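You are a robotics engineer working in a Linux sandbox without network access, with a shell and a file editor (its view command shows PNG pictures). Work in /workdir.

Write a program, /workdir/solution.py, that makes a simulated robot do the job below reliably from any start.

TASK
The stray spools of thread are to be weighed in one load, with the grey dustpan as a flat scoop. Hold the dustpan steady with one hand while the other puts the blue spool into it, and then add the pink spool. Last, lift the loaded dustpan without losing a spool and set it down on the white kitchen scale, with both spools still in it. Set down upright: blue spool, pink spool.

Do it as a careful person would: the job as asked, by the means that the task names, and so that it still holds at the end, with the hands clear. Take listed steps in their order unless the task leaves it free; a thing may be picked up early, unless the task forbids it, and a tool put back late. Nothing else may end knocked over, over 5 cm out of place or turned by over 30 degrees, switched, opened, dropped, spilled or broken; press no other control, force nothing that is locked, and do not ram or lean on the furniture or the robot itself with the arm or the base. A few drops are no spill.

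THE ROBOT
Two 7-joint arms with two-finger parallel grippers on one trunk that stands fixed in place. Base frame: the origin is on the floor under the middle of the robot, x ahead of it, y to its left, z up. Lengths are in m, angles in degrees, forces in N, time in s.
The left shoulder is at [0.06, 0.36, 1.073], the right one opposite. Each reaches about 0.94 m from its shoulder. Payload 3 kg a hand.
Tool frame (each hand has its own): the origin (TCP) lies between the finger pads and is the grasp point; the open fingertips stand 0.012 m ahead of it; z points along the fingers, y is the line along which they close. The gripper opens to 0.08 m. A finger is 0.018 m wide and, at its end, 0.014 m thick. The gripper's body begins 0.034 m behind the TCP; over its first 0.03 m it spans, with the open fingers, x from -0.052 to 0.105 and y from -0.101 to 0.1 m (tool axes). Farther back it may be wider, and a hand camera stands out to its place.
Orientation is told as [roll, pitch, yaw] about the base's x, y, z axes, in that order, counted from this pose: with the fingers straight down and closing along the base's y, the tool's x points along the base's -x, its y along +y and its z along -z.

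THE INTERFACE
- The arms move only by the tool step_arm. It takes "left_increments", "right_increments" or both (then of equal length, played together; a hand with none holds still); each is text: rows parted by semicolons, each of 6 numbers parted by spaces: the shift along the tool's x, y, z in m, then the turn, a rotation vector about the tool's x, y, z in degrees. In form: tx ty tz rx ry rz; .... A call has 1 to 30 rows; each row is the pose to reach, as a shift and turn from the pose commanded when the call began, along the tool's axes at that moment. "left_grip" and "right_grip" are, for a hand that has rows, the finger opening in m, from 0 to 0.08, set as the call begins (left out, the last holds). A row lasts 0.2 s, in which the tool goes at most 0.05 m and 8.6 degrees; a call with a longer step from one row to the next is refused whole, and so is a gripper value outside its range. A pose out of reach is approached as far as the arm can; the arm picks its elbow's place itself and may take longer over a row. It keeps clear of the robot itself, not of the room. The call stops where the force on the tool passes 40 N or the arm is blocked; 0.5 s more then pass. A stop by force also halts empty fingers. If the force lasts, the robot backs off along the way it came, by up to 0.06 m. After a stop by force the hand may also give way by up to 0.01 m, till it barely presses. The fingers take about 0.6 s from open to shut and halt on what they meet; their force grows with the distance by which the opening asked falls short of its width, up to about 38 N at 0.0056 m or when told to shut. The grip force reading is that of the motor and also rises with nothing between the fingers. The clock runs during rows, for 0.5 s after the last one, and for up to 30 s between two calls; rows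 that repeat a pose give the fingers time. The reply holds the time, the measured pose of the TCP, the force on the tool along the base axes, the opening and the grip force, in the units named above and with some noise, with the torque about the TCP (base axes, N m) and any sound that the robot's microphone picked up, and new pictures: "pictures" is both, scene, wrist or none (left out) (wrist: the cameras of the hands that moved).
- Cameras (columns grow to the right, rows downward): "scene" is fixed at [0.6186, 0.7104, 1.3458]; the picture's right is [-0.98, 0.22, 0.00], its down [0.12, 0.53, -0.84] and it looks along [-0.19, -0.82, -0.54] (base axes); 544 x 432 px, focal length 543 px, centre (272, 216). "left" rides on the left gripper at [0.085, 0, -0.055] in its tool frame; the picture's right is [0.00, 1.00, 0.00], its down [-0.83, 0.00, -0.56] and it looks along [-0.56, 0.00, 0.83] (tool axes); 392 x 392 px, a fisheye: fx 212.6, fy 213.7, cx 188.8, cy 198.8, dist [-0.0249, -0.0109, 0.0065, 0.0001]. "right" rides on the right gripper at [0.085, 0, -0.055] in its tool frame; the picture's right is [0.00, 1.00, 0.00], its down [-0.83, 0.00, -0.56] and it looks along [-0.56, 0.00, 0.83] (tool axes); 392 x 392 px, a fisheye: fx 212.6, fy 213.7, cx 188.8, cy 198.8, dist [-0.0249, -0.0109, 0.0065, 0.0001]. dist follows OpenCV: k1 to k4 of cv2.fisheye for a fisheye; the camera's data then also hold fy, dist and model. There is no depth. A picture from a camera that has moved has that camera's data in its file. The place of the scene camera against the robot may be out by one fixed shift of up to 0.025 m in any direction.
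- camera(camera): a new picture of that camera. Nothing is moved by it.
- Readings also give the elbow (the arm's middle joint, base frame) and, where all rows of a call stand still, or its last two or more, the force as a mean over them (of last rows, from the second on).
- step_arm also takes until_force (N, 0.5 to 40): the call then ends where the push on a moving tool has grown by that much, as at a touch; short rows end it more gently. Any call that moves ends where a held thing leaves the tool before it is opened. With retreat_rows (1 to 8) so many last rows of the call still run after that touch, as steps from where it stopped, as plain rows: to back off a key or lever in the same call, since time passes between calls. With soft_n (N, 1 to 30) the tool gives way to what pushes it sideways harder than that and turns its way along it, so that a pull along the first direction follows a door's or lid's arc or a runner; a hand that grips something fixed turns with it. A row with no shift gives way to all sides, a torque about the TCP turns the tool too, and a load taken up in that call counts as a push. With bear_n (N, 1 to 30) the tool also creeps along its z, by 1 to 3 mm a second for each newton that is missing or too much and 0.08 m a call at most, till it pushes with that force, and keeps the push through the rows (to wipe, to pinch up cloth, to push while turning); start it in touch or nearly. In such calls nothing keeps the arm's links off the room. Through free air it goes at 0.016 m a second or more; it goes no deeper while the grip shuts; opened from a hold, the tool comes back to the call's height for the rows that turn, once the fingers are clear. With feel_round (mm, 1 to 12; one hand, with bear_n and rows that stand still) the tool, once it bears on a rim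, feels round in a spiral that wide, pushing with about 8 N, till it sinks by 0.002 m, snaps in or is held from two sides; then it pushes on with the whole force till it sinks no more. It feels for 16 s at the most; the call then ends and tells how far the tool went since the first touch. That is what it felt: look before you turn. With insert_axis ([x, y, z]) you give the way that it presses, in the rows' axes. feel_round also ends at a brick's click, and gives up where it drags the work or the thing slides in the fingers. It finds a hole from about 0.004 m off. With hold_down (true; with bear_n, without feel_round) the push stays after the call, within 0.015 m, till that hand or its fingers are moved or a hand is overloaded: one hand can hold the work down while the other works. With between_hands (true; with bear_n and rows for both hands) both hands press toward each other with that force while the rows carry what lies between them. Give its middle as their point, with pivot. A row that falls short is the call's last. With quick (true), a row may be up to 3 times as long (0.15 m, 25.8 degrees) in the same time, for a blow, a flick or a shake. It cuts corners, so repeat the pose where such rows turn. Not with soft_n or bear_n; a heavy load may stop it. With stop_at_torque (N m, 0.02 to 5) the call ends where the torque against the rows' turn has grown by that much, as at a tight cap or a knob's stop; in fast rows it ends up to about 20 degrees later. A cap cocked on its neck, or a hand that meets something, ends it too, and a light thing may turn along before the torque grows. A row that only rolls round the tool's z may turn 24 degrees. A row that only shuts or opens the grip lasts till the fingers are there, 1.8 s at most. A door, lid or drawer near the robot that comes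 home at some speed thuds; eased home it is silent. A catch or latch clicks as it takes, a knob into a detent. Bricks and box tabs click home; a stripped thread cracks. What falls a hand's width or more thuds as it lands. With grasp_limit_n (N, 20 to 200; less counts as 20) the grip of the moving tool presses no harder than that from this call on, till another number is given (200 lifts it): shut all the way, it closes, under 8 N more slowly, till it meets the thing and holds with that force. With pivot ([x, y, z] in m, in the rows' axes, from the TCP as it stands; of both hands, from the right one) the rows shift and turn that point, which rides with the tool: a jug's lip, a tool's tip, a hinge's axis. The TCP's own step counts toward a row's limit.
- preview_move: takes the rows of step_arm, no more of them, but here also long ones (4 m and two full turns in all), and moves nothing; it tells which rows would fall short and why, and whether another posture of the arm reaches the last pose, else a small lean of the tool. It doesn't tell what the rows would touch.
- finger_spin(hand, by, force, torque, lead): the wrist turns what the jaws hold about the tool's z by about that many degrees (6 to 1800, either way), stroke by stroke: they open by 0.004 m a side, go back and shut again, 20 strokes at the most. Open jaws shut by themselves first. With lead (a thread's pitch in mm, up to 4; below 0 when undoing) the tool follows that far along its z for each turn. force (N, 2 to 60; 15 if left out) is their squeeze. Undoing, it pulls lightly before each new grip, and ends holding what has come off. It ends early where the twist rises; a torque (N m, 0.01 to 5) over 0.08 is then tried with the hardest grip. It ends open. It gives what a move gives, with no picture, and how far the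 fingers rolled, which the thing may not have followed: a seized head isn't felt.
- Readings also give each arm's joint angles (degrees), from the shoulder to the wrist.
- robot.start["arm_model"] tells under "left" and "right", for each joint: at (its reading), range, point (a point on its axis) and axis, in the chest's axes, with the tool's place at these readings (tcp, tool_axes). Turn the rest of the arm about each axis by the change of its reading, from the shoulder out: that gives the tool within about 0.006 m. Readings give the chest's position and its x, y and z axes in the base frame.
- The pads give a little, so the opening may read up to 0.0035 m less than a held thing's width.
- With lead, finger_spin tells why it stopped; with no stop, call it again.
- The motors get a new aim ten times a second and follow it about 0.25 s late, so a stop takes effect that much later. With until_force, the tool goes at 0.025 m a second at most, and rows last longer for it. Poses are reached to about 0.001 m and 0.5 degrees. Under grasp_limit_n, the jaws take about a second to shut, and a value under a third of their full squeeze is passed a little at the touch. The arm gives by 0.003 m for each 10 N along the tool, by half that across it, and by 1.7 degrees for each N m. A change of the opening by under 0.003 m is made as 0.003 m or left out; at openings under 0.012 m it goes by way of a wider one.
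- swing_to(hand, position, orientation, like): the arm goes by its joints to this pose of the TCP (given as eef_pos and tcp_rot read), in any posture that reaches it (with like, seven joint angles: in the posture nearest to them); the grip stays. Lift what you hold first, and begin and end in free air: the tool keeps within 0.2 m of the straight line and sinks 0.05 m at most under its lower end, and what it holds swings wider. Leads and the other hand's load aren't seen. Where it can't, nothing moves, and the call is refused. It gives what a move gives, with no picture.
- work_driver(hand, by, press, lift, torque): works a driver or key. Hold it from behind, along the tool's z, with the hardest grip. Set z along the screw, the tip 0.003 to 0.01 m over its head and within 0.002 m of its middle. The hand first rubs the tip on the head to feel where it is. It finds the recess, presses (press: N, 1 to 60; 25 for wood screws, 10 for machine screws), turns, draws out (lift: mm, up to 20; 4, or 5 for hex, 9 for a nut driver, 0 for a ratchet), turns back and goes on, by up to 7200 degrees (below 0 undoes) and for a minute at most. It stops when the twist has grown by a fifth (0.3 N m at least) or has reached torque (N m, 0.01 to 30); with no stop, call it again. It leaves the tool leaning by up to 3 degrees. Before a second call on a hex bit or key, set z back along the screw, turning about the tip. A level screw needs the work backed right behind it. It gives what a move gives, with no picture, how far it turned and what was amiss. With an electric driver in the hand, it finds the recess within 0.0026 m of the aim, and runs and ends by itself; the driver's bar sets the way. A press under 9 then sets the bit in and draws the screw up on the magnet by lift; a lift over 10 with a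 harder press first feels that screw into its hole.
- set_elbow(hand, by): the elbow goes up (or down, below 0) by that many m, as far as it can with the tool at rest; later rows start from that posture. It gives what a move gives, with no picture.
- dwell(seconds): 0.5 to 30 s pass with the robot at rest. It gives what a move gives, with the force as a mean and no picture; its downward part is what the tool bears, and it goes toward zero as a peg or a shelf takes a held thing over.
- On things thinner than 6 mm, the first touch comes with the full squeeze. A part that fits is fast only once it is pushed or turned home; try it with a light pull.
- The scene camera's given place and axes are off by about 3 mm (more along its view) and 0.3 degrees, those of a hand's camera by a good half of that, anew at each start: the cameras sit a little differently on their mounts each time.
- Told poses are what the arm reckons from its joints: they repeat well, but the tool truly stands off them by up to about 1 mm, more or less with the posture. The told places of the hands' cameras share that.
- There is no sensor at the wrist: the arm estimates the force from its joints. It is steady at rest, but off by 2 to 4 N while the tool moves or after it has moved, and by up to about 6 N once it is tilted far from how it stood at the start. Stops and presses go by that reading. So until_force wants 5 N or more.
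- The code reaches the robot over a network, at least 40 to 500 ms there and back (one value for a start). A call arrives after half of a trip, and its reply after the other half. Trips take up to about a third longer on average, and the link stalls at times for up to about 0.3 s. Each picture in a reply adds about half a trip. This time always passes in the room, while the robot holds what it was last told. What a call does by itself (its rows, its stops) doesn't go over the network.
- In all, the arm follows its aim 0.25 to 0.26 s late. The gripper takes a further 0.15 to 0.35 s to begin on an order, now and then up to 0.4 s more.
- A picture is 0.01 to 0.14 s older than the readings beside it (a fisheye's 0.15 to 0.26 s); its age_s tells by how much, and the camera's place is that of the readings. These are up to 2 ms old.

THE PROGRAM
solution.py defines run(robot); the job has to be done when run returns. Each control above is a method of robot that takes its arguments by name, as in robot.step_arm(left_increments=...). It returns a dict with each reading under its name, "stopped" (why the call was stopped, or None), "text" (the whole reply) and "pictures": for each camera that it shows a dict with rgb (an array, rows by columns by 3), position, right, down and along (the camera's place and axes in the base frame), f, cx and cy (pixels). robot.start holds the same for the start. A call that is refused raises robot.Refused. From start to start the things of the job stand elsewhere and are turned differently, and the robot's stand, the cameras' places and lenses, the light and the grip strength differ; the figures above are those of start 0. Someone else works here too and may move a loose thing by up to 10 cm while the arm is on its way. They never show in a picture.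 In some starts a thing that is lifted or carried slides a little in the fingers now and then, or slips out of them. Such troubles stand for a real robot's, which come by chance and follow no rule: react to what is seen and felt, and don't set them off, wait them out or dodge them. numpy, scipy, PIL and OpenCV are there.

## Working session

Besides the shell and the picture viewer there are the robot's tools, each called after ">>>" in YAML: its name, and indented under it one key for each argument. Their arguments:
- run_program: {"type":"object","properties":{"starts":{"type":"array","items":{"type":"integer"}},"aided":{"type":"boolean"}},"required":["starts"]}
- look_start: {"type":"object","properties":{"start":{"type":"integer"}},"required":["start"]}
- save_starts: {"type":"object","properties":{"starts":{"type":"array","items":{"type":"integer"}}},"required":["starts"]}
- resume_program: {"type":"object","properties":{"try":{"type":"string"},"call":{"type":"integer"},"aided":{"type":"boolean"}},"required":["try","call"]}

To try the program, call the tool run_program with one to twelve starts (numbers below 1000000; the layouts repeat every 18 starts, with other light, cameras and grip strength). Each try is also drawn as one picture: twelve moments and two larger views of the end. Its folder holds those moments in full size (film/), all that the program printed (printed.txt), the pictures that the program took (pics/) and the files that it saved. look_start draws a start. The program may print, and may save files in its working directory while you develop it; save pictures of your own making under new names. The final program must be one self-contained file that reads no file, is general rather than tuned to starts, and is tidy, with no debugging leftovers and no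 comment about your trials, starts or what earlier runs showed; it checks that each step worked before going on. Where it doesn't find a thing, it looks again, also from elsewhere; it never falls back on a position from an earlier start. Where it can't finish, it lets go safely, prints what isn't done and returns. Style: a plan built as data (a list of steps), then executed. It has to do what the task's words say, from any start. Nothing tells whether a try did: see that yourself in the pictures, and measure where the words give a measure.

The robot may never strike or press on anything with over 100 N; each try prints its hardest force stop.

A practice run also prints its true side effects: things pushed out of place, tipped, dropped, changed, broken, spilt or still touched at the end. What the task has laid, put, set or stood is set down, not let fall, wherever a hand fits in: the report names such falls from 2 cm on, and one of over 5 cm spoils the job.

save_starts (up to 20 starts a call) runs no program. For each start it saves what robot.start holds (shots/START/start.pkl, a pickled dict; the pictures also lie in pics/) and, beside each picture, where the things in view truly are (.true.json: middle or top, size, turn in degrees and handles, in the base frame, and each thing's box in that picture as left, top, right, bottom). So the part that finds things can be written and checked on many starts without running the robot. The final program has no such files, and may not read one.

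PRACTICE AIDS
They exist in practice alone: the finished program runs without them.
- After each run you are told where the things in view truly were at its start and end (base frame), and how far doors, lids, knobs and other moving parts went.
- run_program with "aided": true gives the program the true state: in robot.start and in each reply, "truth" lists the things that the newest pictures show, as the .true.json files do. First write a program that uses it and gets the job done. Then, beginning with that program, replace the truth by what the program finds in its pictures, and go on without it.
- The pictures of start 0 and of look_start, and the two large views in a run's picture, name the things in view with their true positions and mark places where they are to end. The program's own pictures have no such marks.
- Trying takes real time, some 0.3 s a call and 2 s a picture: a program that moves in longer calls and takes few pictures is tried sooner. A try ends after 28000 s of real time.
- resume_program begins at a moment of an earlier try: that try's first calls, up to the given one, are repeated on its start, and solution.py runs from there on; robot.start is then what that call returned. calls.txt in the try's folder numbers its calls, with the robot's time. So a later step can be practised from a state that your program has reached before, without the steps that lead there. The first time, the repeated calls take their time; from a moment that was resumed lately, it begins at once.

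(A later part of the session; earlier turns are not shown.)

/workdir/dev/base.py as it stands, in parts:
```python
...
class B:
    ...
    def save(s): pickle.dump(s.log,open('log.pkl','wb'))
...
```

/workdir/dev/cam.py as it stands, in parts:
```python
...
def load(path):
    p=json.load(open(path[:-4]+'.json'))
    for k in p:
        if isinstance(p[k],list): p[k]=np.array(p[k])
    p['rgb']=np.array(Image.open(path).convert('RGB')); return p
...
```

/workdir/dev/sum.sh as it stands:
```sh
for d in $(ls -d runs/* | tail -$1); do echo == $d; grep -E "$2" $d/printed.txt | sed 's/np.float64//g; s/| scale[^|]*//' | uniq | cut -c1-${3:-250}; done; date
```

```bash
cd /workdir; bash dev/sum.sh 8 'MOVED|LOST|TEXT|stopped|SEE (over|lost)'
```

```text
== runs/009_start10
  TEXT ['left hand out of reach, approached as far as the arm can: row 5 (row 5: joint 4 at its end (1 is at the shoulder); short by 0.015 m and 1.0 degrees)', "left joints allow a turn about the tool's z of: [120.0, -200.0]"]
  TEXT ['left hand out of reach, approached as far as the arm can: row 3 (row 3: joint 4 at its end (1 is at the shoulder); short by 0.004 m and 0.0 degrees)', "left joints allow a turn about the tool's z of: [110.0, -210.0]"]
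  TEXT ["right hand out of reach, approached as far as the arm can: row 2 (row 2: the arm would meet the robot's body; short by 0.004 m and 0.0 degrees)", "right joints allow a turn about the tool's z of: [190.0, 0.0]"]
LOST pink None
   SEE lost0 pan [0.381, 0.198, 0.772] y-55 t0 | blue [0.453, 0.175, 0.766] y-5 t1 | pink [0.297, -0.199, 0.761] y130 t0
   SEE lost1 pan [0.381, 0.198, 0.772] y-55 t0 | blue [0.453, 0.175, 0.766] y-5 t1 | pink [0.297, -0.199, 0.761] y130 t0
   SEE lost2 pan [0.381, 0.198, 0.772] y-55 t0 | blue [0.453, 0.175, 0.766] y-5 t1 | pink [0.297, -0.199, 0.761] y130 t0
== runs/009_start11
   SEE over pan [0.694, -0.212, 0.822] y-10 t0 | blue [0.761, -0.179, 0.816] y-34 t0 | pink [0.744, -0.267, 0.816] y168 t0
   SEE over pan [0.694, -0.212, 0.822] y-10 t0 | blue [0.761, -0.179, 0.815] y-34 t0 | pink [0.744, -0.267, 0.815] y168 t0
== runs/009_start12
  TEXT ["right hand out of reach, approached as far as the arm can: row 2 (row 2: the arm would meet the robot's body; short by 0.007 m and 0.0 degrees)", "right joints allow a turn about the tool's z of: [160.0, 0.0]"]
LOST blue None
   SEE lost0 pan [0.359, 0.371, 0.772] y-88 t0 | blue [0.325, -0.26, 0.761] y24 t0 | pink [0.381, 0.099, 0.761] y-3 t0
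   SEE lost1 pan [0.359, 0.371, 0.772] y-88 t0 | blue [0.325, -0.26, 0.761] y24 t0 | pink [0.381, 0.099, 0.761] y-3 t0
   SEE lost2 pan [0.359, 0.371, 0.772] y-88 t0 | blue [0.325, -0.26, 0.761] y24 t0 | pink [0.381, 0.099, 0.761] y-3 t0
== runs/009_start13
MOVED blue at near
   SEE over pan [0.704, -0.222, 0.822] y-45 t1 | blue [0.778, -0.232, 0.816] y-32 t1 | pink [0.715, -0.296, 0.817] y-123 t1
   SEE over pan [0.704, -0.222, 0.823] y-45 t1 | blue [0.778, -0.232, 0.816] y-32 t1 | pink [0.715, -0.296, 0.817] y-123 t1
== runs/009_start16
MOVED pan at near
t=35.7 r [0.502, 0.119, 0.768, 0.0, 0.0, 90.0] err [0.1 0.2 5.5] [ 0.1 -0.1  0. ] Fz 2.4 op 0.0167 25.8 q [42, 43, 6, 102, -6, 35, -39] stopped in row 11 (right hand): the force on the tool changed by as much as was asked; the commanded pose now lies
  TEXT ["right joints allow a turn about the tool's z of: [180.0, -200.0]", "stopped in row 11 (right hand): the force on the tool changed by as much as was asked; the commanded pose now lies on the row's line, as far along as the tool got"]
t=60.1 r [0.412, 0.119, 0.768, 0.0, 0.0, 90.0] err [0.7 0.7 5.6] [0.  0.1 0. ] Fz 2.4 op 0.0167 25.5 q [47, 36, 6, 116, -8, 29, -31] stopped in row 12 (right hand): the force on the tool changed by as much as was asked; the commanded pose now lies on
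  TEXT ["right joints allow a turn about the tool's z of: [190.0, -210.0]", "stopped in row 12 (right hand): the force on the tool changed by as much as was asked; the commanded pose now lies on the row's line, as far along as the tool got"]
t=87.5 l [0.71, -0.127, 0.83, 0.0, -6.0, -45.0] err [-98.8 139.3  -4.6] [  0.    0.  -17.9] Fz -1.3 op 0.0 17.9 q [52, 38, -21, 107, 28, 35, -50] stopped in row 6 (left hand): the held thing left the tool; the commanded pose is now the measured one
  TEXT ["left joints allow a turn about the tool's z of: [210.0, -190.0]", 'stopped in row 6 (left hand): the held thing left the tool; the commanded pose is now the measured one']
   SEE over pan [0.61, -0.002, 0.772] y-69 t0 | blue [0.672, -0.043, 0.766] y154 t1 | pink [0.59, -0.075, 0.766] y69 t1
LOST pan stopped in row 6 (left hand): the held thing left the tool; the commanded pose is now the measured one
   SEE lost0 pan [0.61, -0.002, 0.772] y-69 t0 | blue [0.672, -0.043, 0.766] y154 t1 | pink [0.59, -0.075, 0.766] y69 t1
   SEE lost1 pan [0.61, -0.002, 0.772] y-69 t0 | blue [0.672, -0.043, 0.766] y154 t1 | pink [0.59, -0.075, 0.766] y69 t1
   SEE lost2 pan [0.61, -0.002, 0.772] y-69 t0 | blue [0.672, -0.043, 0.766] y154 t1 | pink [0.59, -0.075, 0.766] y69 t1
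== runs/009_start4
t=60.5 r [0.385, 0.248, 0.768, 0.0, 0.0, 90.0] err [-0.6  0.1  5.4] [ 0.1  0.1 -0.1] Fz 1.9 op 0.0166 44.3 q [61, 48, 2, 91, -2, 40, -27] stopped in row 12 (right hand): the force on the tool changed by as much as was asked; the commanded pose now li
  TEXT ["right joints allow a turn about the tool's z of: [170.0, -210.0]", "stopped in row 12 (right hand): the force on the tool changed by as much as was asked; the commanded pose now lies on the row's line, as far along as the tool got"]
   SEE over pan [0.692, -0.166, 0.797] y-10 t3 | blue [0.756, -0.131, 0.786] y-92 t3 | pink [0.74, -0.221, 0.787] y-91 t3
   SEE over pan [0.692, -0.166, 0.797] y-10 t3 | blue [0.756, -0.131, 0.787] y-92 t3 | pink [0.74, -0.221, 0.787] y-91 t3
t=98.8 l [0.639, -0.157, 0.798, 0.0, -6.0, -10.0] err [-0.4 -0.7 20.7] [ 0.1 -0.2  0.1] Fz -1.5 op 0.0214 44.2 q [60, 61, -27, 68, 26, 52, 22] stopped in row 6 (left hand): the force on the tool changed by as much as was asked; the commanded pose now
  TEXT ["left joints allow a turn about the tool's z of: [250.0, -100.0]", "stopped in row 6 (left hand): the force on the tool changed by as much as was asked; the commanded pose now lies on the row's line, as far along as the tool got"]
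== runs/009_start6
MOVED pan at near
t=34.4 r [0.395, 0.306, 0.768, 0.0, 0.0, 90.0] err [0.7 0.9 6.4] [-0.1  0.   0. ] Fz -4.3 op 0.0165 23.7 q [62, 58, 2, 72, -2, 50, -25] stopped in row 12 (right hand): the force on the tool changed by as much as was asked; the commanded pose now lies
  TEXT ["right joints allow a turn about the tool's z of: [160.0, -200.0]", "stopped in row 12 (right hand): the force on the tool changed by as much as was asked; the commanded pose now lies on the row's line, as far along as the tool got"]
t=60.1 r [0.305, 0.306, 0.768, 0.0, 0.0, 90.0] err [0.9 0.8 6.5] [ 0.1 -0.3 -0. ] Fz -0.7 op 0.0168 23.6 q [67, 52, 4, 85, -4, 43, -18] stopped in row 12 (right hand): the force on the tool changed by as much as was asked; the commanded pose now lies
  TEXT ["right joints allow a turn about the tool's z of: [160.0, -210.0]", "stopped in row 12 (right hand): the force on the tool changed by as much as was asked; the commanded pose now lies on the row's line, as far along as the tool got"]
   SEE over pan [0.642, -0.168, 0.82] y-10 t2 | blue [0.709, -0.135, 0.811] y-163 t1 | pink [0.691, -0.223, 0.811] y86 t1
== runs/009_start8
MOVED pink at near
   SEE over pan [0.644, -0.257, 0.823] y-10 t1 | blue [0.712, -0.222, 0.817] y-113 t1 | pink [0.695, -0.311, 0.817] y63 t1
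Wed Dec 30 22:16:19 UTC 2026
```

```bash
cd /workdir
for s in 4 6 16; do echo == $s; grep -E 'SEE (blue_held|blue_up|blue_over|blue_down|blue_set|choked|lifted|mid|over)| l (\[|grip)' runs/009_start$s/printed.txt | sed 's/| scale[^|]*//; s/ q \[.*\]//; s/err.*Fz/Fz/' | uniq | tail -n +4 | head -19 | cut -c1-135; done
python3 - <<'EOF'
import pickle,sys
sys.path.insert(0,'dev')
from PIL import Image, ImageDraw
import numpy as np
rows=[]
for s in (11,4,16):
    L=pickle.load(open(f'runs/009_start{s}/log.pkl','rb')); r=[]
    for tag,c in (('choked','left'),('lifted','left'),('lifted','right'),('blue_over','right')):
        e=[e for e in L if e['tag']==tag and e['cam']==c][0]; r.append(e['pic']['rgb'])
    rows.append(np.hstack(r))
Image.fromarray(np.vstack(rows)).save('tmp/z.png')
EOF
```

```text
== 4
t=13.9 l grip 0.022 43.5 
   SEE blue_held pan [0.43, 0.308, 0.772] y-90 t0 | blue [0.405, 0.046, 0.762] y-172 t0 | pink [0.459, -0.191, 0.761] y-168 t0
   SEE blue_up pan [0.43, 0.308, 0.772] y-90 t0 | blue [0.405, 0.046, 0.813] y-171 t0 | pink [0.459, -0.191, 0.761] y-168 t0
   SEE blue_over pan [0.43, 0.308, 0.772] y-90 t0 | blue [0.474, 0.248, 0.814] y-171 t0 | pink [0.459, -0.191, 0.761] y-168 t0
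   SEE blue_down pan [0.43, 0.308, 0.772] y-90 t0 | blue [0.476, 0.249, 0.766] y-171 t0 | pink [0.459, -0.191, 0.761] y-168 t0
   SEE blue_set pan [0.43, 0.308, 0.772] y-90 t0 | blue [0.475, 0.249, 0.766] y-171 t1 | pink [0.459, -0.191, 0.761] y-168 t0
t=73.8 l grip 0.045 0.1 
t=76.6 l [0.43, 0.378, 0.78, 0.0, -6.0, -90.0] Fz 1.3 op 0.045 0.2 
t=78.9 l [0.43, 0.36, 0.78, 0.0, -6.0, -90.0] Fz 1.5 op 0.045 0.0 
t=80.7 l grip 0.022 44.1 
   SEE choked pan [0.43, 0.305, 0.772] y-90 t0 | blue [0.475, 0.247, 0.765] y-171 t0 | pink [0.385, 0.247, 0.765] y-171 t0
t=84.0 l [0.43, 0.36, 0.825, -0.03, -5.88, -89.94] Fz -2.0 op 0.0216 43.9 
   SEE lifted pan [0.43, 0.305, 0.798] y-90 t0 | blue [0.475, 0.247, 0.791] y-172 t1 | pink [0.385, 0.247, 0.791] y-171 t1
t=90.3 l [0.535, 0.102, 0.825, -0.01, -5.958, -49.994] Fz -2.6 op 0.0216 43.8 
   SEE mid pan [0.57, 0.059, 0.798] y-50 t0 | blue [0.642, 0.043, 0.792] y-132 t1 | pink [0.572, -0.014, 0.792] y-131 t1
t=96.5 l [0.639, -0.157, 0.83, 0.0, -6.0, -10.0] Fz -1.6 op 0.0216 43.9 
   SEE over pan [0.692, -0.166, 0.797] y-10 t3 | blue [0.756, -0.131, 0.786] y-92 t3 | pink [0.74, -0.221, 0.787] y-91 t3
   SEE over pan [0.692, -0.166, 0.797] y-10 t3 | blue [0.756, -0.131, 0.787] y-92 t3 | pink [0.74, -0.221, 0.787] y-91 t3
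t=98.8 l [0.639, -0.157, 0.798, 0.0, -6.0, -10.0] Fz -1.5 op 0.0214 44.2 stopped in row 6 (left hand): the force on the tool changed by
== 6
t=10.7 l [0.35, 0.501, 0.85, 0.0, -15.0, -90.0] Fz -0.2 op 0.08 0.0 
t=14.2 l [0.35, 0.501, 0.79, 0.0, -15.0, -90.0] Fz 0.9 op 0.06 0.0 
t=15.7 l grip 0.022 24.2 
   SEE blue_held pan [0.35, 0.366, 0.772] y-90 t0 | blue [0.414, 0.031, 0.762] y117 t0 | pink [0.273, -0.053, 0.761] y1 t0
   SEE blue_up pan [0.35, 0.366, 0.772] y-90 t0 | blue [0.414, 0.031, 0.807] y117 t0 | pink [0.273, -0.053, 0.761] y1 t0
   SEE blue_over pan [0.35, 0.366, 0.772] y-90 t0 | blue [0.395, 0.307, 0.806] y117 t0 | pink [0.273, -0.053, 0.761] y1 t0
   SEE blue_down pan [0.35, 0.366, 0.772] y-90 t0 | blue [0.396, 0.307, 0.765] y117 t1 | pink [0.273, -0.053, 0.761] y1 t0
   SEE blue_set pan [0.35, 0.366, 0.772] y-90 t0 | blue [0.395, 0.306, 0.765] y117 t0 | pink [0.273, -0.053, 0.761] y1 t0
t=71.9 l grip 0.045 0.0 
t=74.5 l [0.35, 0.436, 0.78, 0.0, -6.0, -90.0] Fz -0.5 op 0.045 0.0 
t=76.7 l [0.35, 0.418, 0.78, 0.0, -6.0, -90.0] Fz 2.0 op 0.045 0.1 
t=78.6 l grip 0.022 23.7 
   SEE choked pan [0.35, 0.362, 0.772] y-90 t0 | blue [0.394, 0.302, 0.765] y117 t0 | pink [0.305, 0.304, 0.765] y6 t0
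t=81.8 l [0.35, 0.418, 0.825, -0.06, -6.06, -89.97] Fz -3.9 op 0.022 24.4 
   SEE lifted pan [0.35, 0.363, 0.814] y-90 t2 | blue [0.395, 0.303, 0.805] y117 t2 | pink [0.305, 0.305, 0.805] y6 t2
t=88.5 l [0.47, 0.131, 0.825, 0.009, -5.976, -49.974] Fz -3.1 op 0.022 23.6 
   SEE mid pan [0.504, 0.088, 0.815] y-50 t2 | blue [0.576, 0.07, 0.806] y157 t2 | pink [0.506, 0.014, 0.806] y46 t2
t=95.0 l [0.589, -0.157, 0.83, 0.0, -6.0, -10.0] Fz -1.7 op 0.022 24.4 
   SEE over pan [0.642, -0.168, 0.82] y-10 t2 | blue [0.709, -0.135, 0.811] y-163 t1 | pink [0.691, -0.223, 0.811] y86 t1
== 16
t=10.9 l [0.457, 0.314, 0.85, 0.0, -15.0, -90.0] Fz -0.8 op 0.08 0.1 
t=14.3 l [0.457, 0.314, 0.79, 0.0, -15.0, -90.0] Fz -0.4 op 0.0601 0.1 
t=15.8 l grip 0.022 25.8 
   SEE blue_held pan [0.457, 0.179, 0.772] y-90 t0 | blue [0.555, -0.244, 0.762] y133 t0 | pink [0.401, -0.24, 0.761] y55 t0
   SEE blue_up pan [0.457, 0.179, 0.772] y-90 t0 | blue [0.555, -0.245, 0.807] y135 t0 | pink [0.401, -0.24, 0.761] y55 t0
   SEE blue_over pan [0.457, 0.179, 0.772] y-90 t0 | blue [0.503, 0.12, 0.807] y135 t0 | pink [0.401, -0.24, 0.761] y55 t0
   SEE blue_down pan [0.457, 0.179, 0.772] y-90 t0 | blue [0.503, 0.12, 0.765] y135 t0 | pink [0.401, -0.24, 0.761] y55 t0
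   SEE blue_set pan [0.456, 0.179, 0.772] y-90 t0 | blue [0.502, 0.12, 0.765] y135 t0 | pink [0.401, -0.24, 0.761] y55 t0
t=71.6 l grip 0.045 0.0 
t=74.2 l [0.457, 0.249, 0.78, 0.0, -6.0, -90.0] Fz -0.1 op 0.045 0.2 
t=76.3 l [0.457, 0.231, 0.78, 0.0, -6.0, -90.0] Fz -0.3 op 0.045 0.2 
t=77.5 l grip 0.022 25.9 
   SEE choked pan [0.457, 0.176, 0.772] y-90 t0 | blue [0.503, 0.117, 0.765] y135 t0 | pink [0.413, 0.116, 0.765] y45 t0
t=80.6 l [0.457, 0.231, 0.825, 0.06, -5.97, -90.03] Fz -3.7 op 0.0217 25.7 
   SEE lifted pan [0.457, 0.178, 0.789] y-90 t6 | blue [0.503, 0.12, 0.777] y136 t5 | pink [0.414, 0.119, 0.776] y47 t5
t=85.7 l [0.584, 0.052, 0.825, -0.009, -5.944, -67.526] Fz -1.5 op 0.0217 26.0 
   SEE mid pan [0.601, 0.004, 0.788] y-69 t5 | blue [0.666, -0.038, 0.776] y155 t5 | pink [0.582, -0.068, 0.776] y68 t5
   SEE mid pan [0.601, 0.004, 0.788] y-69 t5 | blue [0.666, -0.038, 0.776] y155 t5 | pink [0.582, -0.068, 0.777] y68 t5
t=87.5 l [0.71, -0.127, 0.83, 0.0, -6.0, -45.0] Fz -1.3 op 0.0 17.9 stopped in row 6 (left hand): the held thing left the tool; the com
```

View /workdir/tmp/z.png

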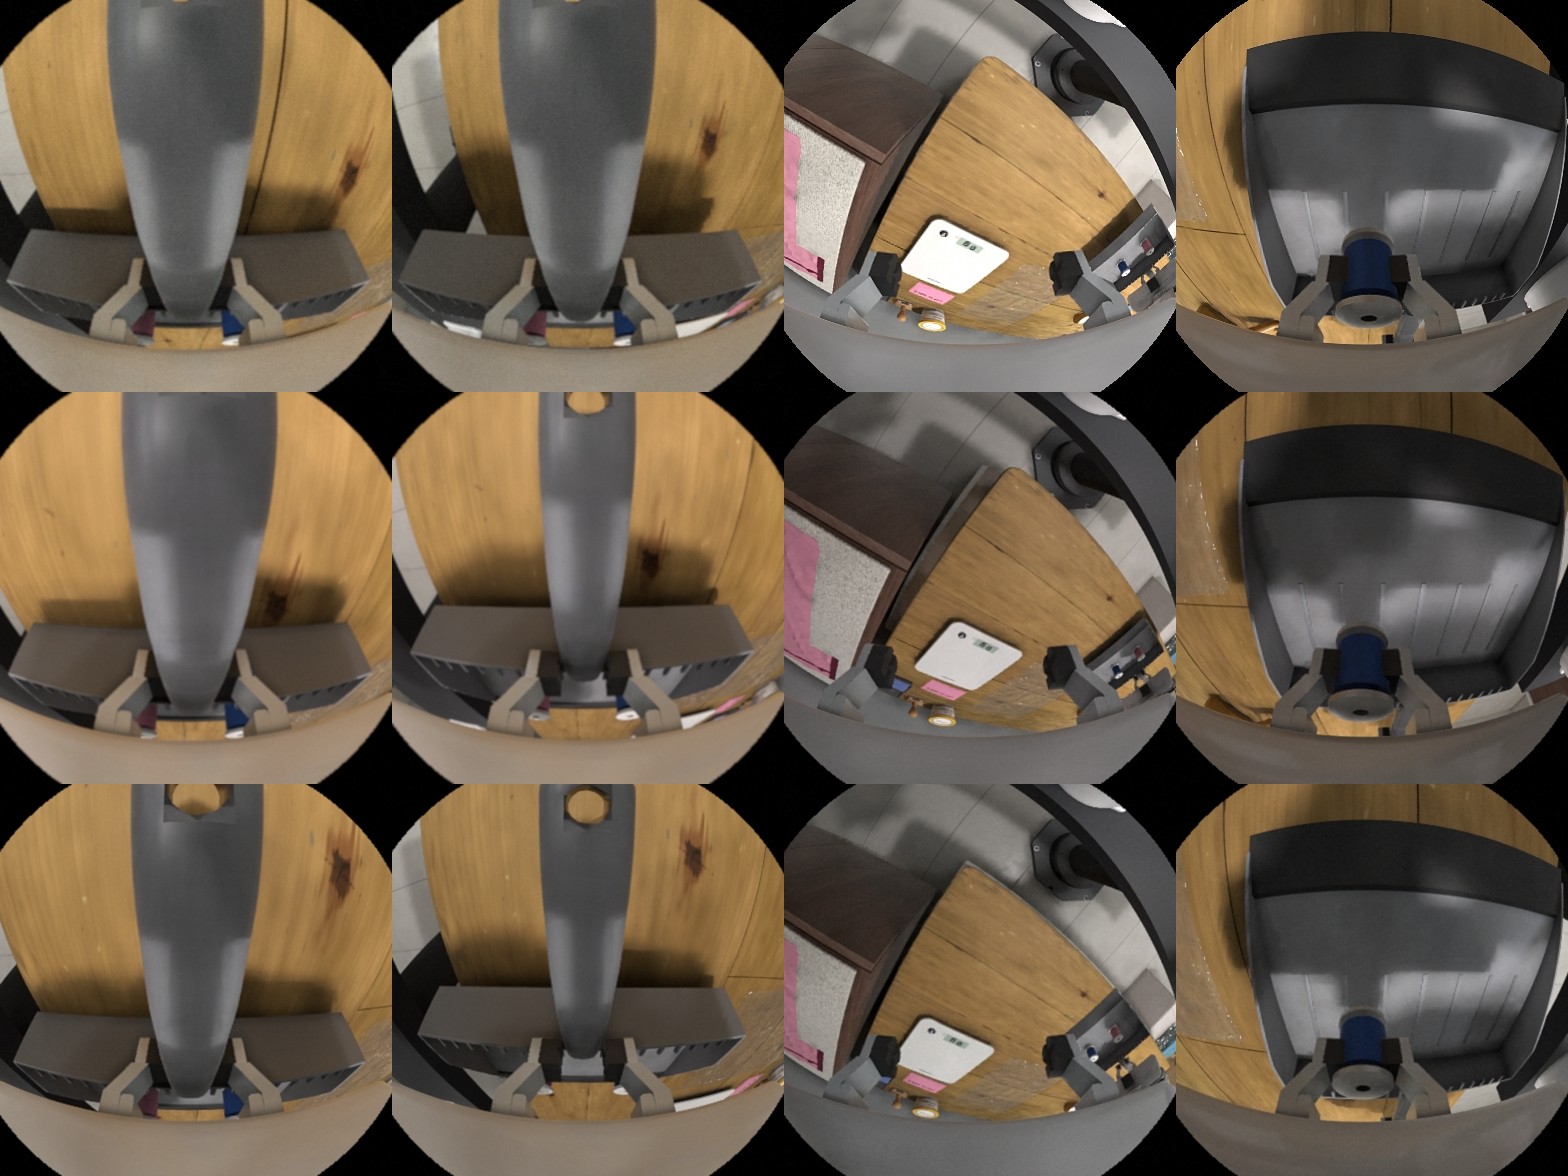

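```bash
cd /workdir; ls; ls dev runs; cat dev/cam.py
```

```text
dev
pics
runs
shots
solution.py
start0
tmp
dev:
base.py
cam.py
e1.py
e2.py
e3.py
e4.py
mont.py
p1.py
p1lib.py
p2.py
sum.sh

runs:
002_start2
003_start2
004_start2
005_start2
006_start2
007_start3
007_start6
008_start0
008_start1
008_start2
008_start8
009_start10
009_start11
009_start12
009_start13
009_start16
009_start4
009_start6
009_start8
import numpy as np, cv2, pickle, json
from PIL import Image
def project(pic,P):
    d=np.asarray(P,float)-pic['position']
    x,y,z=d@pic['right'],d@pic['down'],d@pic['along']
    if 'dist' in pic:
        r=np.hypot(x,y)+1e-12; t=np.arctan2(r,z); k=pic['dist']
        td=t*(1+k[0]*t**2+k[1]*t**4+k[2]*t**6+k[3]*t**8)
        return np.stack([pic['cx']+pic['f']*td*x/r,pic['cy']+pic['fy']*td*y/r],-1)
    return np.stack([pic['cx']+pic['f']*x/z,pic['cy']+pic['f']*y/z],-1)
def ray(pic,uv):
    uv=np.asarray(uv,float)
    x=(uv[...,0]-pic['cx'])/pic['f']; y=(uv[...,1]-pic['cy'])/pic.get('fy',pic['f'])
    if 'dist' in pic:
        td=np.hypot(x,y)+1e-12; t=td.copy(); k=pic['dist']
        for _ in range(8): t=td/(1+k[0]*t**2+k[1]*t**4+k[2]*t**6+k[3]*t**8)
        x,y,z=np.sin(t)*x/td,np.sin(t)*y/td,np.cos(t)
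    else: z=np.ones_like(x)
    d=x[...,None]*pic['right']+y[...,None]*pic['down']+z[...,None]*pic['along']
    return d/np.linalg.norm(d,axis=-1,keepdims=True)
def load(path):
    p=json.load(open(path[:-4]+'.json'))
    for k in p:
        if isinstance(p[k],list): p[k]=np.array(p[k])
    p['rgb']=np.array(Image.open(path).convert('RGB')); return p
def plane(pic,o,a,b,ra,rb,res):
    A,Bv=np.meshgrid(np.arange(ra[0],ra[1],res),np.arange(rb[0],rb[1],res))
    P=np.array(o)+A[...,None]*np.array(a)+Bv[...,None]*np.array(b)
    uv=project(pic,P).astype(np.float32)
    return cv2.remap(pic['rgb'],uv[...,0],uv[...,1],cv2.INTER_CUBIC)
def grid(im,ra,rb,res,step=0.01):
    im=im.copy()
    for k in range(int(np.ceil(ra[0]/step)),int(ra[1]/step)+1):
        x=int(round((k*step-ra[0])/res)); cv2.line(im,(x,0),(x,8),(255,255,0),1)
        if k%2==0: cv2.putText(im,'%d'%round(k*step*1000),(x-10,20),0,0.35,(255,255,0))
        for j in range(int(np.ceil(rb[0]/step)),int(rb[1]/step)+1):
            y=int(round((j*step-rb[0])/res))
            if 0<=y<im.shape[0] and 0<=x<im.shape[1]: im[y:y+2,x:x+2]=(255,0,0)
    for j in range(int(np.ceil(rb[0]/step)),int(rb[1]/step)+1):
        y=int(round((j*step-rb[0])/res))
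        if j%2==0: cv2.putText(im,'%d'%round(j*step*1000),(2,y+4),0,0.35,(255,255,0))
    return im
```

```bash
cd /workdir; cat dev/p1lib.py; cat dev/p2.py; nproc; free -g
```

```text
import numpy as np, pickle
from scipy.spatial.transform import Rotation as Rot
R0=np.diag([-1.,1,-1]); TABLE=0.74
SH={'left':np.array([0.06,0.36,1.073]),'right':np.array([0.06,-0.36,1.073])}
TW={'left':-45.,'right':45.}
def axes(p): return Rot.from_euler('xyz',p[3:],degrees=True).as_matrix()@R0
def wrap(a): return (a+180)%360-180
def az(h,p): return np.degrees(np.arctan2(p[1]-SH[h][1],p[0]-SH[h][0]))
def unwrap(h,p):
    p=np.array(p,float); m=az(h,p)+TW[h]; p[5]=m+wrap(p[5]-m); return p
def P(x,y,z,yaw,lean=0): return np.array([x,y,z,0,-lean,yaw],float)
def up(p,d): return p+[0,0,d,0,0,0]
def at(o,u,v=0):
    a=np.radians(o[2]); return np.array([o[0]+u*np.cos(a)-v*np.sin(a),o[1]+u*np.sin(a)+v*np.cos(a)])
def span(h,p):
    z=axes(p)[:,2]; d=p[:3]-0.207*z-SH[h]; a=d@z
    return np.hypot(a,np.linalg.norm(d-a*z)-0.088)
class B:
    def __init__(s,r):
        s.r=r; s.st=r.start; s.cmd={h:s.meas(h) for h in SH}; s.log=[]; s.truth={}; s.note(r.start['truth'])
    def meas(s,h): return unwrap(h,s.st[h+'_eef_pos']+s.st[h+'_tcp_rot'])
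    def note(s,tr):
        tr=tr['things'] if isinstance(tr,dict) else tr
        for t in tr:
            if t['name']=='dustpan' and 'centre' in t: s.truth['pan']=t
            if t['name']=='kitchen scale': s.truth['scale']=t
        sp=[t for t in tr if t['name']=='thread spool']
        if len(sp)==2: s.truth['blue'],s.truth['pink']=sp
        for t in sp if len(sp)==1 else []:
            k=min(('blue','pink'),key=lambda k:np.linalg.norm(np.subtract(s.truth[k]['centre'],t['centre']))); s.truth[k]=t
    def move(s,speed=0.2,**kw):
        tg={h:unwrap(h,kw.pop(h)) for h in SH if h in kw}
        n=max(max(np.linalg.norm(t[:3]-s.cmd[h][:3])/(speed*0.2),np.abs(t[3:]-s.cmd[h][3:]).sum()/min(8.,speed*60)) for h,t in tg.items())
        n=int(np.ceil(n*1.35))+1; parts=int(np.ceil(n/30)); n=int(np.ceil(n/parts))
        bad=False
        for k in range(parts):
            t=np.arange(1,n+1)/n; t=0.35*t+0.65*(3*t*t-2*t**3)
            for h in tg:
                a=s.cmd[h]; b=a+(tg[h]-a)/(parts-k); Ra=axes(a)
                rows=[np.r_[Ra.T@(q[:3]-a[:3]),Rot.from_matrix(Ra.T@axes(q)).as_rotvec(degrees=True)] for q in a+np.outer(t,b-a)]
                kw[h+'_increments']=';'.join(' '.join('%.5f'%v for v in r) for r in rows); s.cmd[h]=b
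            s.st=s.r.step_arm(**kw)
            for h in tg:
                m=s.meas(h); e=m-s.cmd[h]; st=s.st
                print('t=%.1f'%st['time'],h[0],s.cmd[h].round(3).tolist(),'err',(e[:3]*1000).round(1),e[3:].round(1),'Fz',st[h+'_ft_force'][2],'op',st[h+'_opening'],st[h+'_finger_force'],'q',np.round(st[h+'_joint angles']).astype(int).tolist(),st['stopped'] or '')
                if not st['stopped'] and np.abs(e[:3]).max()<=0.004 and 'until_force' not in kw: s.cmd[h]=s.cmd[h]+0.3*e
                if st['stopped'] or np.abs(e[:3]).max()>0.004:
                    s.cmd[h]=m; bad=True; print('  TEXT',[l for l in st['text'].split('\n') if not l.startswith(('left_','right_','chest','time'))])
            if bad: return False
        return True
    def grip(s,h,w,**kw):
        kw[h+'_increments']='0 0 0 0 0 0'; kw[h+'_grip']=w; s.st=s.r.step_arm(**kw)
        print('t=%.1f'%s.st['time'],h[0],'grip',s.st[h+'_opening'],s.st[h+'_finger_force'],s.st['stopped'] or '')
    def cam(s,c,tag):
        r=s.r.camera(camera=c); s.note(r['truth']); s.log.append(dict(tag=tag,cam=c,pic=r['pictures'][c],truth=r['truth'],known=dict(s.truth),st={k:v for k,v in s.st.items() if k not in('pictures','truth','arm_model')}))
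        print('   SEE',tag,' | '.join('%s %s y%d t%d'%(k,t['centre'],t['yaw'],t['tilt']) for k,t in s.truth.items()))
    def xy(s,k): t=s.truth[k]; return np.array(t['centre'][:2]+[t['yaw']])
SURVEY={'left':P(0.42,0.25,1.08,0),'right':P(0.42,-0.18,1.08,0)}
LEAN=6
def natural(h,p):
    z=axes(p)[:,2]; d=p[:3]-0.207*z-SH[h]; a=d@z; side=d-a*z; w=d-0.088*side/np.linalg.norm(side)
    L=np.linalg.norm(w); A,Bb=0.3266,0.3928; azm=np.degrees(np.arctan2(w[1],w[0]))
    bend=np.degrees(np.arccos(np.clip((L*L-A*A-Bb*Bb)/(2*A*Bb),-1,1)))
    j2=np.degrees(np.arccos(w[2]/L)-np.arccos(np.clip((L*L+A*A-Bb*Bb)/(2*A*L),-1,1)))-14.63; j4=bend+26.76
    out=np.degrees(np.arcsin(z[:2]@w[:2]/np.linalg.norm(w[:2]))); s=1 if h=='left' else -1
    return [-s*azm,j2,0,j4,0,180-out-j2-j4,s*(p[5]-azm)]
def swing(s,h,p):
    p=unwrap(h,p); like=natural(h,p)
    s.st=s.r.swing_to(hand=h,position=p[:3].tolist(),orientation=[p[3],p[4],wrap(p[5])],like=[float(v) for v in like]); s.cmd[h]=p; e=s.meas(h)-p
    print('t=%.1f'%s.st['time'],h[0],'SWING',p.round(3).tolist(),'err',(e[:3]*1000).round(1),e[3:].round(1),'like',np.round(like).astype(int).tolist(),'q',np.round(s.st[h+'_joint angles']).astype(int).tolist(),s.st['stopped'] or '')
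B.swing=swing
def hold(pan,u=-0.055,z=0.040,lean=LEAN): return P(*at(pan,u),TABLE+z,pan[2],lean)
def take(b,h,far=False):
    u,z,lean=(-0.135,0.050,15) if far else (-0.067,0.040,LEAN)
    for k in range(3):
        pan=b.xy('pan')
        if k==0: b.swing(h,hold(pan,-0.01,0.24)); b.cam(h,'pan_hover'); pan=b.xy('pan')
        b.move(**{h:hold(pan,u,0.11,lean)}); b.cam(h,'pan_near')
        if np.linalg.norm(b.xy('pan')[:2]-pan[:2])>0.004: print('MOVED pan at near'); continue
        b.move(speed=0.04,until_force=10,**{h:hold(pan,u,z,lean),h+'_grip':0.06}); b.cam(h,'pan_around')
        if np.linalg.norm(b.xy('pan')[:2]-pan[:2])>0.004: print('MOVED pan at around'); b.move(speed=0.05,**{h:hold(pan,u,0.11,lean)}); continue
        break
    if not far: b.move(speed=0.02,**{h:hold(pan,-0.052)})
    b.grip(h,0.0); b.cam(h,'pan_held')
    return pan
def drop(b,h,goal,z):
    b.move(speed=0.03,until_force=8,**{h:hold(goal,z=0.040+z)}); b.grip(h,0.05)
    b.move(speed=0.05,**{h:hold(goal,-0.067,z=0.040+z)}); b.move(speed=0.1,**{h:hold(goal,-0.067,z=0.14+z)})
def lost(b,h,what):
    if b.st[h+'_opening']>0.012 and not b.st['stopped']: return False
    print('LOST',what,b.st['stopped']); b.cam(h,'lost0'); b.st=b.r.dwell(seconds=2); b.grip(h,0.08)
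    b.move(speed=0.1,**{h:up(b.cmd[h],0.13)}); b.cam(h,'lost1'); b.st=b.r.dwell(seconds=3); b.move(**{h:up(b.cmd[h],0.1)}); b.cam('left','lost2'); b.cam('right','lost2'); return True
def job(b):
    b.move(**SURVEY); b.cam('left','survey'); b.cam('right','survey')
    pan=b.xy('pan')
    if pan[2]>0:
        b.move(left=P(0.42,0.45,1.08,0))
        take(b,'right'); b.move(speed=0.04,right=up(b.cmd['right'],0.045))
        if lost(b,'right','pan'): return
        goal=np.array([pan[0]+0.03,pan[1]+0.03,-55])
        b.move(speed=0.07,right=hold(goal,z=0.085)); b.cam('left','turned')
        if lost(b,'right','pan'): return
        drop(b,'right',goal,0)
        b.move(right=up(b.cmd['right'],0.1)); b.grip('right',0.08); b.swing('right',SURVEY['right']); b.cam('left','survey2')
    pan=take(b,'left',True)
    for name,v in (('blue',0.045),('pink',-0.045)):
        yaw=pan[2]+180
        s=b.xy(name); b.swing('right',P(s[0],s[1],TABLE+0.18,yaw)); b.cam('right',name+'_hover')
        for k in range(3):
            s=b.xy(name); b.move(right=P(s[0],s[1],TABLE+0.075,yaw),right_grip=0.06); b.cam('right',name+'_near')
            if np.linalg.norm(b.xy(name)[:2]-s[:2])>0.004: print('MOVED',name,'at near'); continue
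            b.move(speed=0.04,until_force=10,right=P(s[0],s[1],TABLE+0.024,yaw)); b.cam('right',name+'_around')
            if np.linalg.norm(b.xy(name)[:2]-s[:2])>0.004: print('MOVED',name,'at around'); b.move(speed=0.05,right=up(b.cmd['right'],0.05)); continue
            break
        b.grip('right',0.0); b.cam('right',name+'_held')
        b.move(speed=0.06,right=up(b.cmd['right'],0.052)); b.cam('right',name+'_up')
        if lost(b,'right',name): return
        ok=b.move(speed=0.12,right=P(*at(pan,0.06,v),TABLE+0.076,yaw)); b.cam('right',name+'_over')
        if lost(b,'right',name) or not ok: return
        b.move(speed=0.03,until_force=8,right=P(*at(pan,0.06,v),TABLE+0.0285,yaw)); b.cam('right',name+'_down'); b.grip('right',0.055); b.cam('right',name+'_set')
        b.move(speed=0.08,right=up(b.cmd['right'],0.06)); b.move(right=P(*at(pan,0.08,0),TABLE+0.17,yaw),right_grip=0.08); b.cam('right',name+'_check')
    sc=b.xy('scale'); b.swing('right',P(sc[0]-0.08,sc[1],1.0,0)); b.cam('right','scale'); sc=b.xy('scale')
    b.move(right=P(0.40,-0.36,1.02,35))
    b.grip('left',0.045); b.move(speed=0.05,left=hold(pan,-0.07)); b.move(speed=0.02,left=hold(pan,-0.052)); b.grip('left',0.0); b.cam('left','choked')
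    b.move(speed=0.03,left=up(b.cmd['left'],0.045)); b.cam('right','lifted'); b.cam('left','lifted')
    if lost(b,'left','pan'): return
    best=None; c=sc[:2]+[0.018,0]; btn=sc[:2]+[-0.082,-0.065]
    for yaw in range(-90,1,5):
        for dx in np.arange(-0.05,0.06,0.005):
            for dy in np.arange(-0.05,0.06,0.005):
                g=np.r_[at([c[0]+dx,c[1]+dy,yaw],-0.02),yaw]; a=np.radians(yaw); d=btn-g[:2]
                u=d@[np.cos(a),np.sin(a)]; v=d@[-np.sin(a),np.cos(a)]
                cost=np.hypot(dx,dy)+0.0001*abs(yaw-pan[2])
                if best is not None and cost>best[0]: continue
                if max(abs(v)-0.1225,-0.042-u,u-0.1715)<0.022 or span('left',hold(g,z=0.058))>0.708: continue
                best=(cost,g,dx,dy)
    print('goal',best); g=best[1]
    mid=(b.cmd['left']+unwrap('left',hold(g,z=0.085)))/2
    ok=b.move(speed=0.08,left=mid); b.cam('right','mid'); b.cam('left','mid')
    if lost(b,'left','pan') or not ok: return
    ok=b.move(speed=0.08,left=hold(g,z=0.09)); b.cam('right','over'); b.cam('left','over')
    if lost(b,'left','pan') or not ok: return
    drop(b,'left',g,0.018); b.move(left=hold(g,-0.03,0.26,15),left_grip=0.08); b.cam('left','end'); b.cam('right','end')
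def run(robot):
    b=B(robot)
    try: job(b)
    finally: pickle.dump(b.log,open('log.pkl','wb'))
2
               total        used        free      shared  buff/cache   available
Mem:               3           0           3           0           0           3
Swap:              0           0           0
```

```bash
cd /workdir; cat > dev/ds.py <<'E'
import pickle, glob, numpy as np, cv2
from PIL import Image
def logs(pat='runs/00[689]*/log.pkl'):
    for f in sorted(glob.glob('/workdir/'+pat)):
        yield f.split('/')[-2], pickle.load(open(f,'rb'))
def sheet(ims,cols,out,labels=None,size=None):
    if size: ims=[cv2.resize(np.ascontiguousarray(i),size,interpolation=cv2.INTER_AREA if i.shape[1]>size[0] else cv2.INTER_CUBIC) for i in ims]
    h=max(i.shape[0] for i in ims); w=max(i.shape[1] for i in ims); rows=-(-len(ims)//cols)
    S=np.zeros((rows*h,cols*w,3),np.uint8)
    for k,i in enumerate(ims):
        if i.ndim==2: i=np.dstack([i]*3)
        i=np.ascontiguousarray(i.astype(np.uint8))
        if labels: cv2.putText(i,str(labels[k]),(3,12),0,0.42,(0,0,0),3); cv2.putText(i,str(labels[k]),(3,12),0,0.42,(255,255,0),1)
        S[k//cols*h:k//cols*h+i.shape[0],k%cols*w:k%cols*w+i.shape[1]]=i
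    Image.fromarray(S).save(out)
E
cd dev; python -c "
from ds import *
L=dict(logs())
for n,l in L.items(): print(n,len(l))
l=L['008_start1']
sel=[e for e in l if e['tag'] in ('survey','pan_hover','pan_near','pan_held','blue_hover','blue_near','blue_up','blue_over','pink_check','scale','end')]
sheet([e['pic']['rgb'] for e in sel][:12],4,'../tmp/a.png',[e['tag']+' '+e['cam'] for e in sel])
print(l[0]['pic'].keys()); print(l[0]['st'].keys())
"
```

```text
006_start2 29
008_start0 34
008_start1 35
008_start2 36
008_start8 18
009_start10 30
009_start11 34
009_start12 15
009_start13 35
009_start16 38
009_start4 34
009_start6 36
009_start8 41
dict_keys(['position', 'right', 'down', 'along', 'f', 'cx', 'cy', 'fy', 'dist', 'model', 'age_s', 'rgb'])
dict_keys(['stopped', 'text', 'time', 'left_eef_pos', 'left_tcp_rot', 'left_ft_force', 'left_wrist_torque', 'left_opening', 'left_finger_force', 'left_joint angles', 'left_elbow', 'right_eef_pos', 'right_tcp_rot', 'right_ft_force', 'right_wrist_torque', 'right_opening', 'right_finger_force', 'right_joint angles', 'right_elbow', "left joints allow a turn about the tool's z of", "right joints allow a turn about the tool's z of", 'chest position', 'chest axes'])
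```

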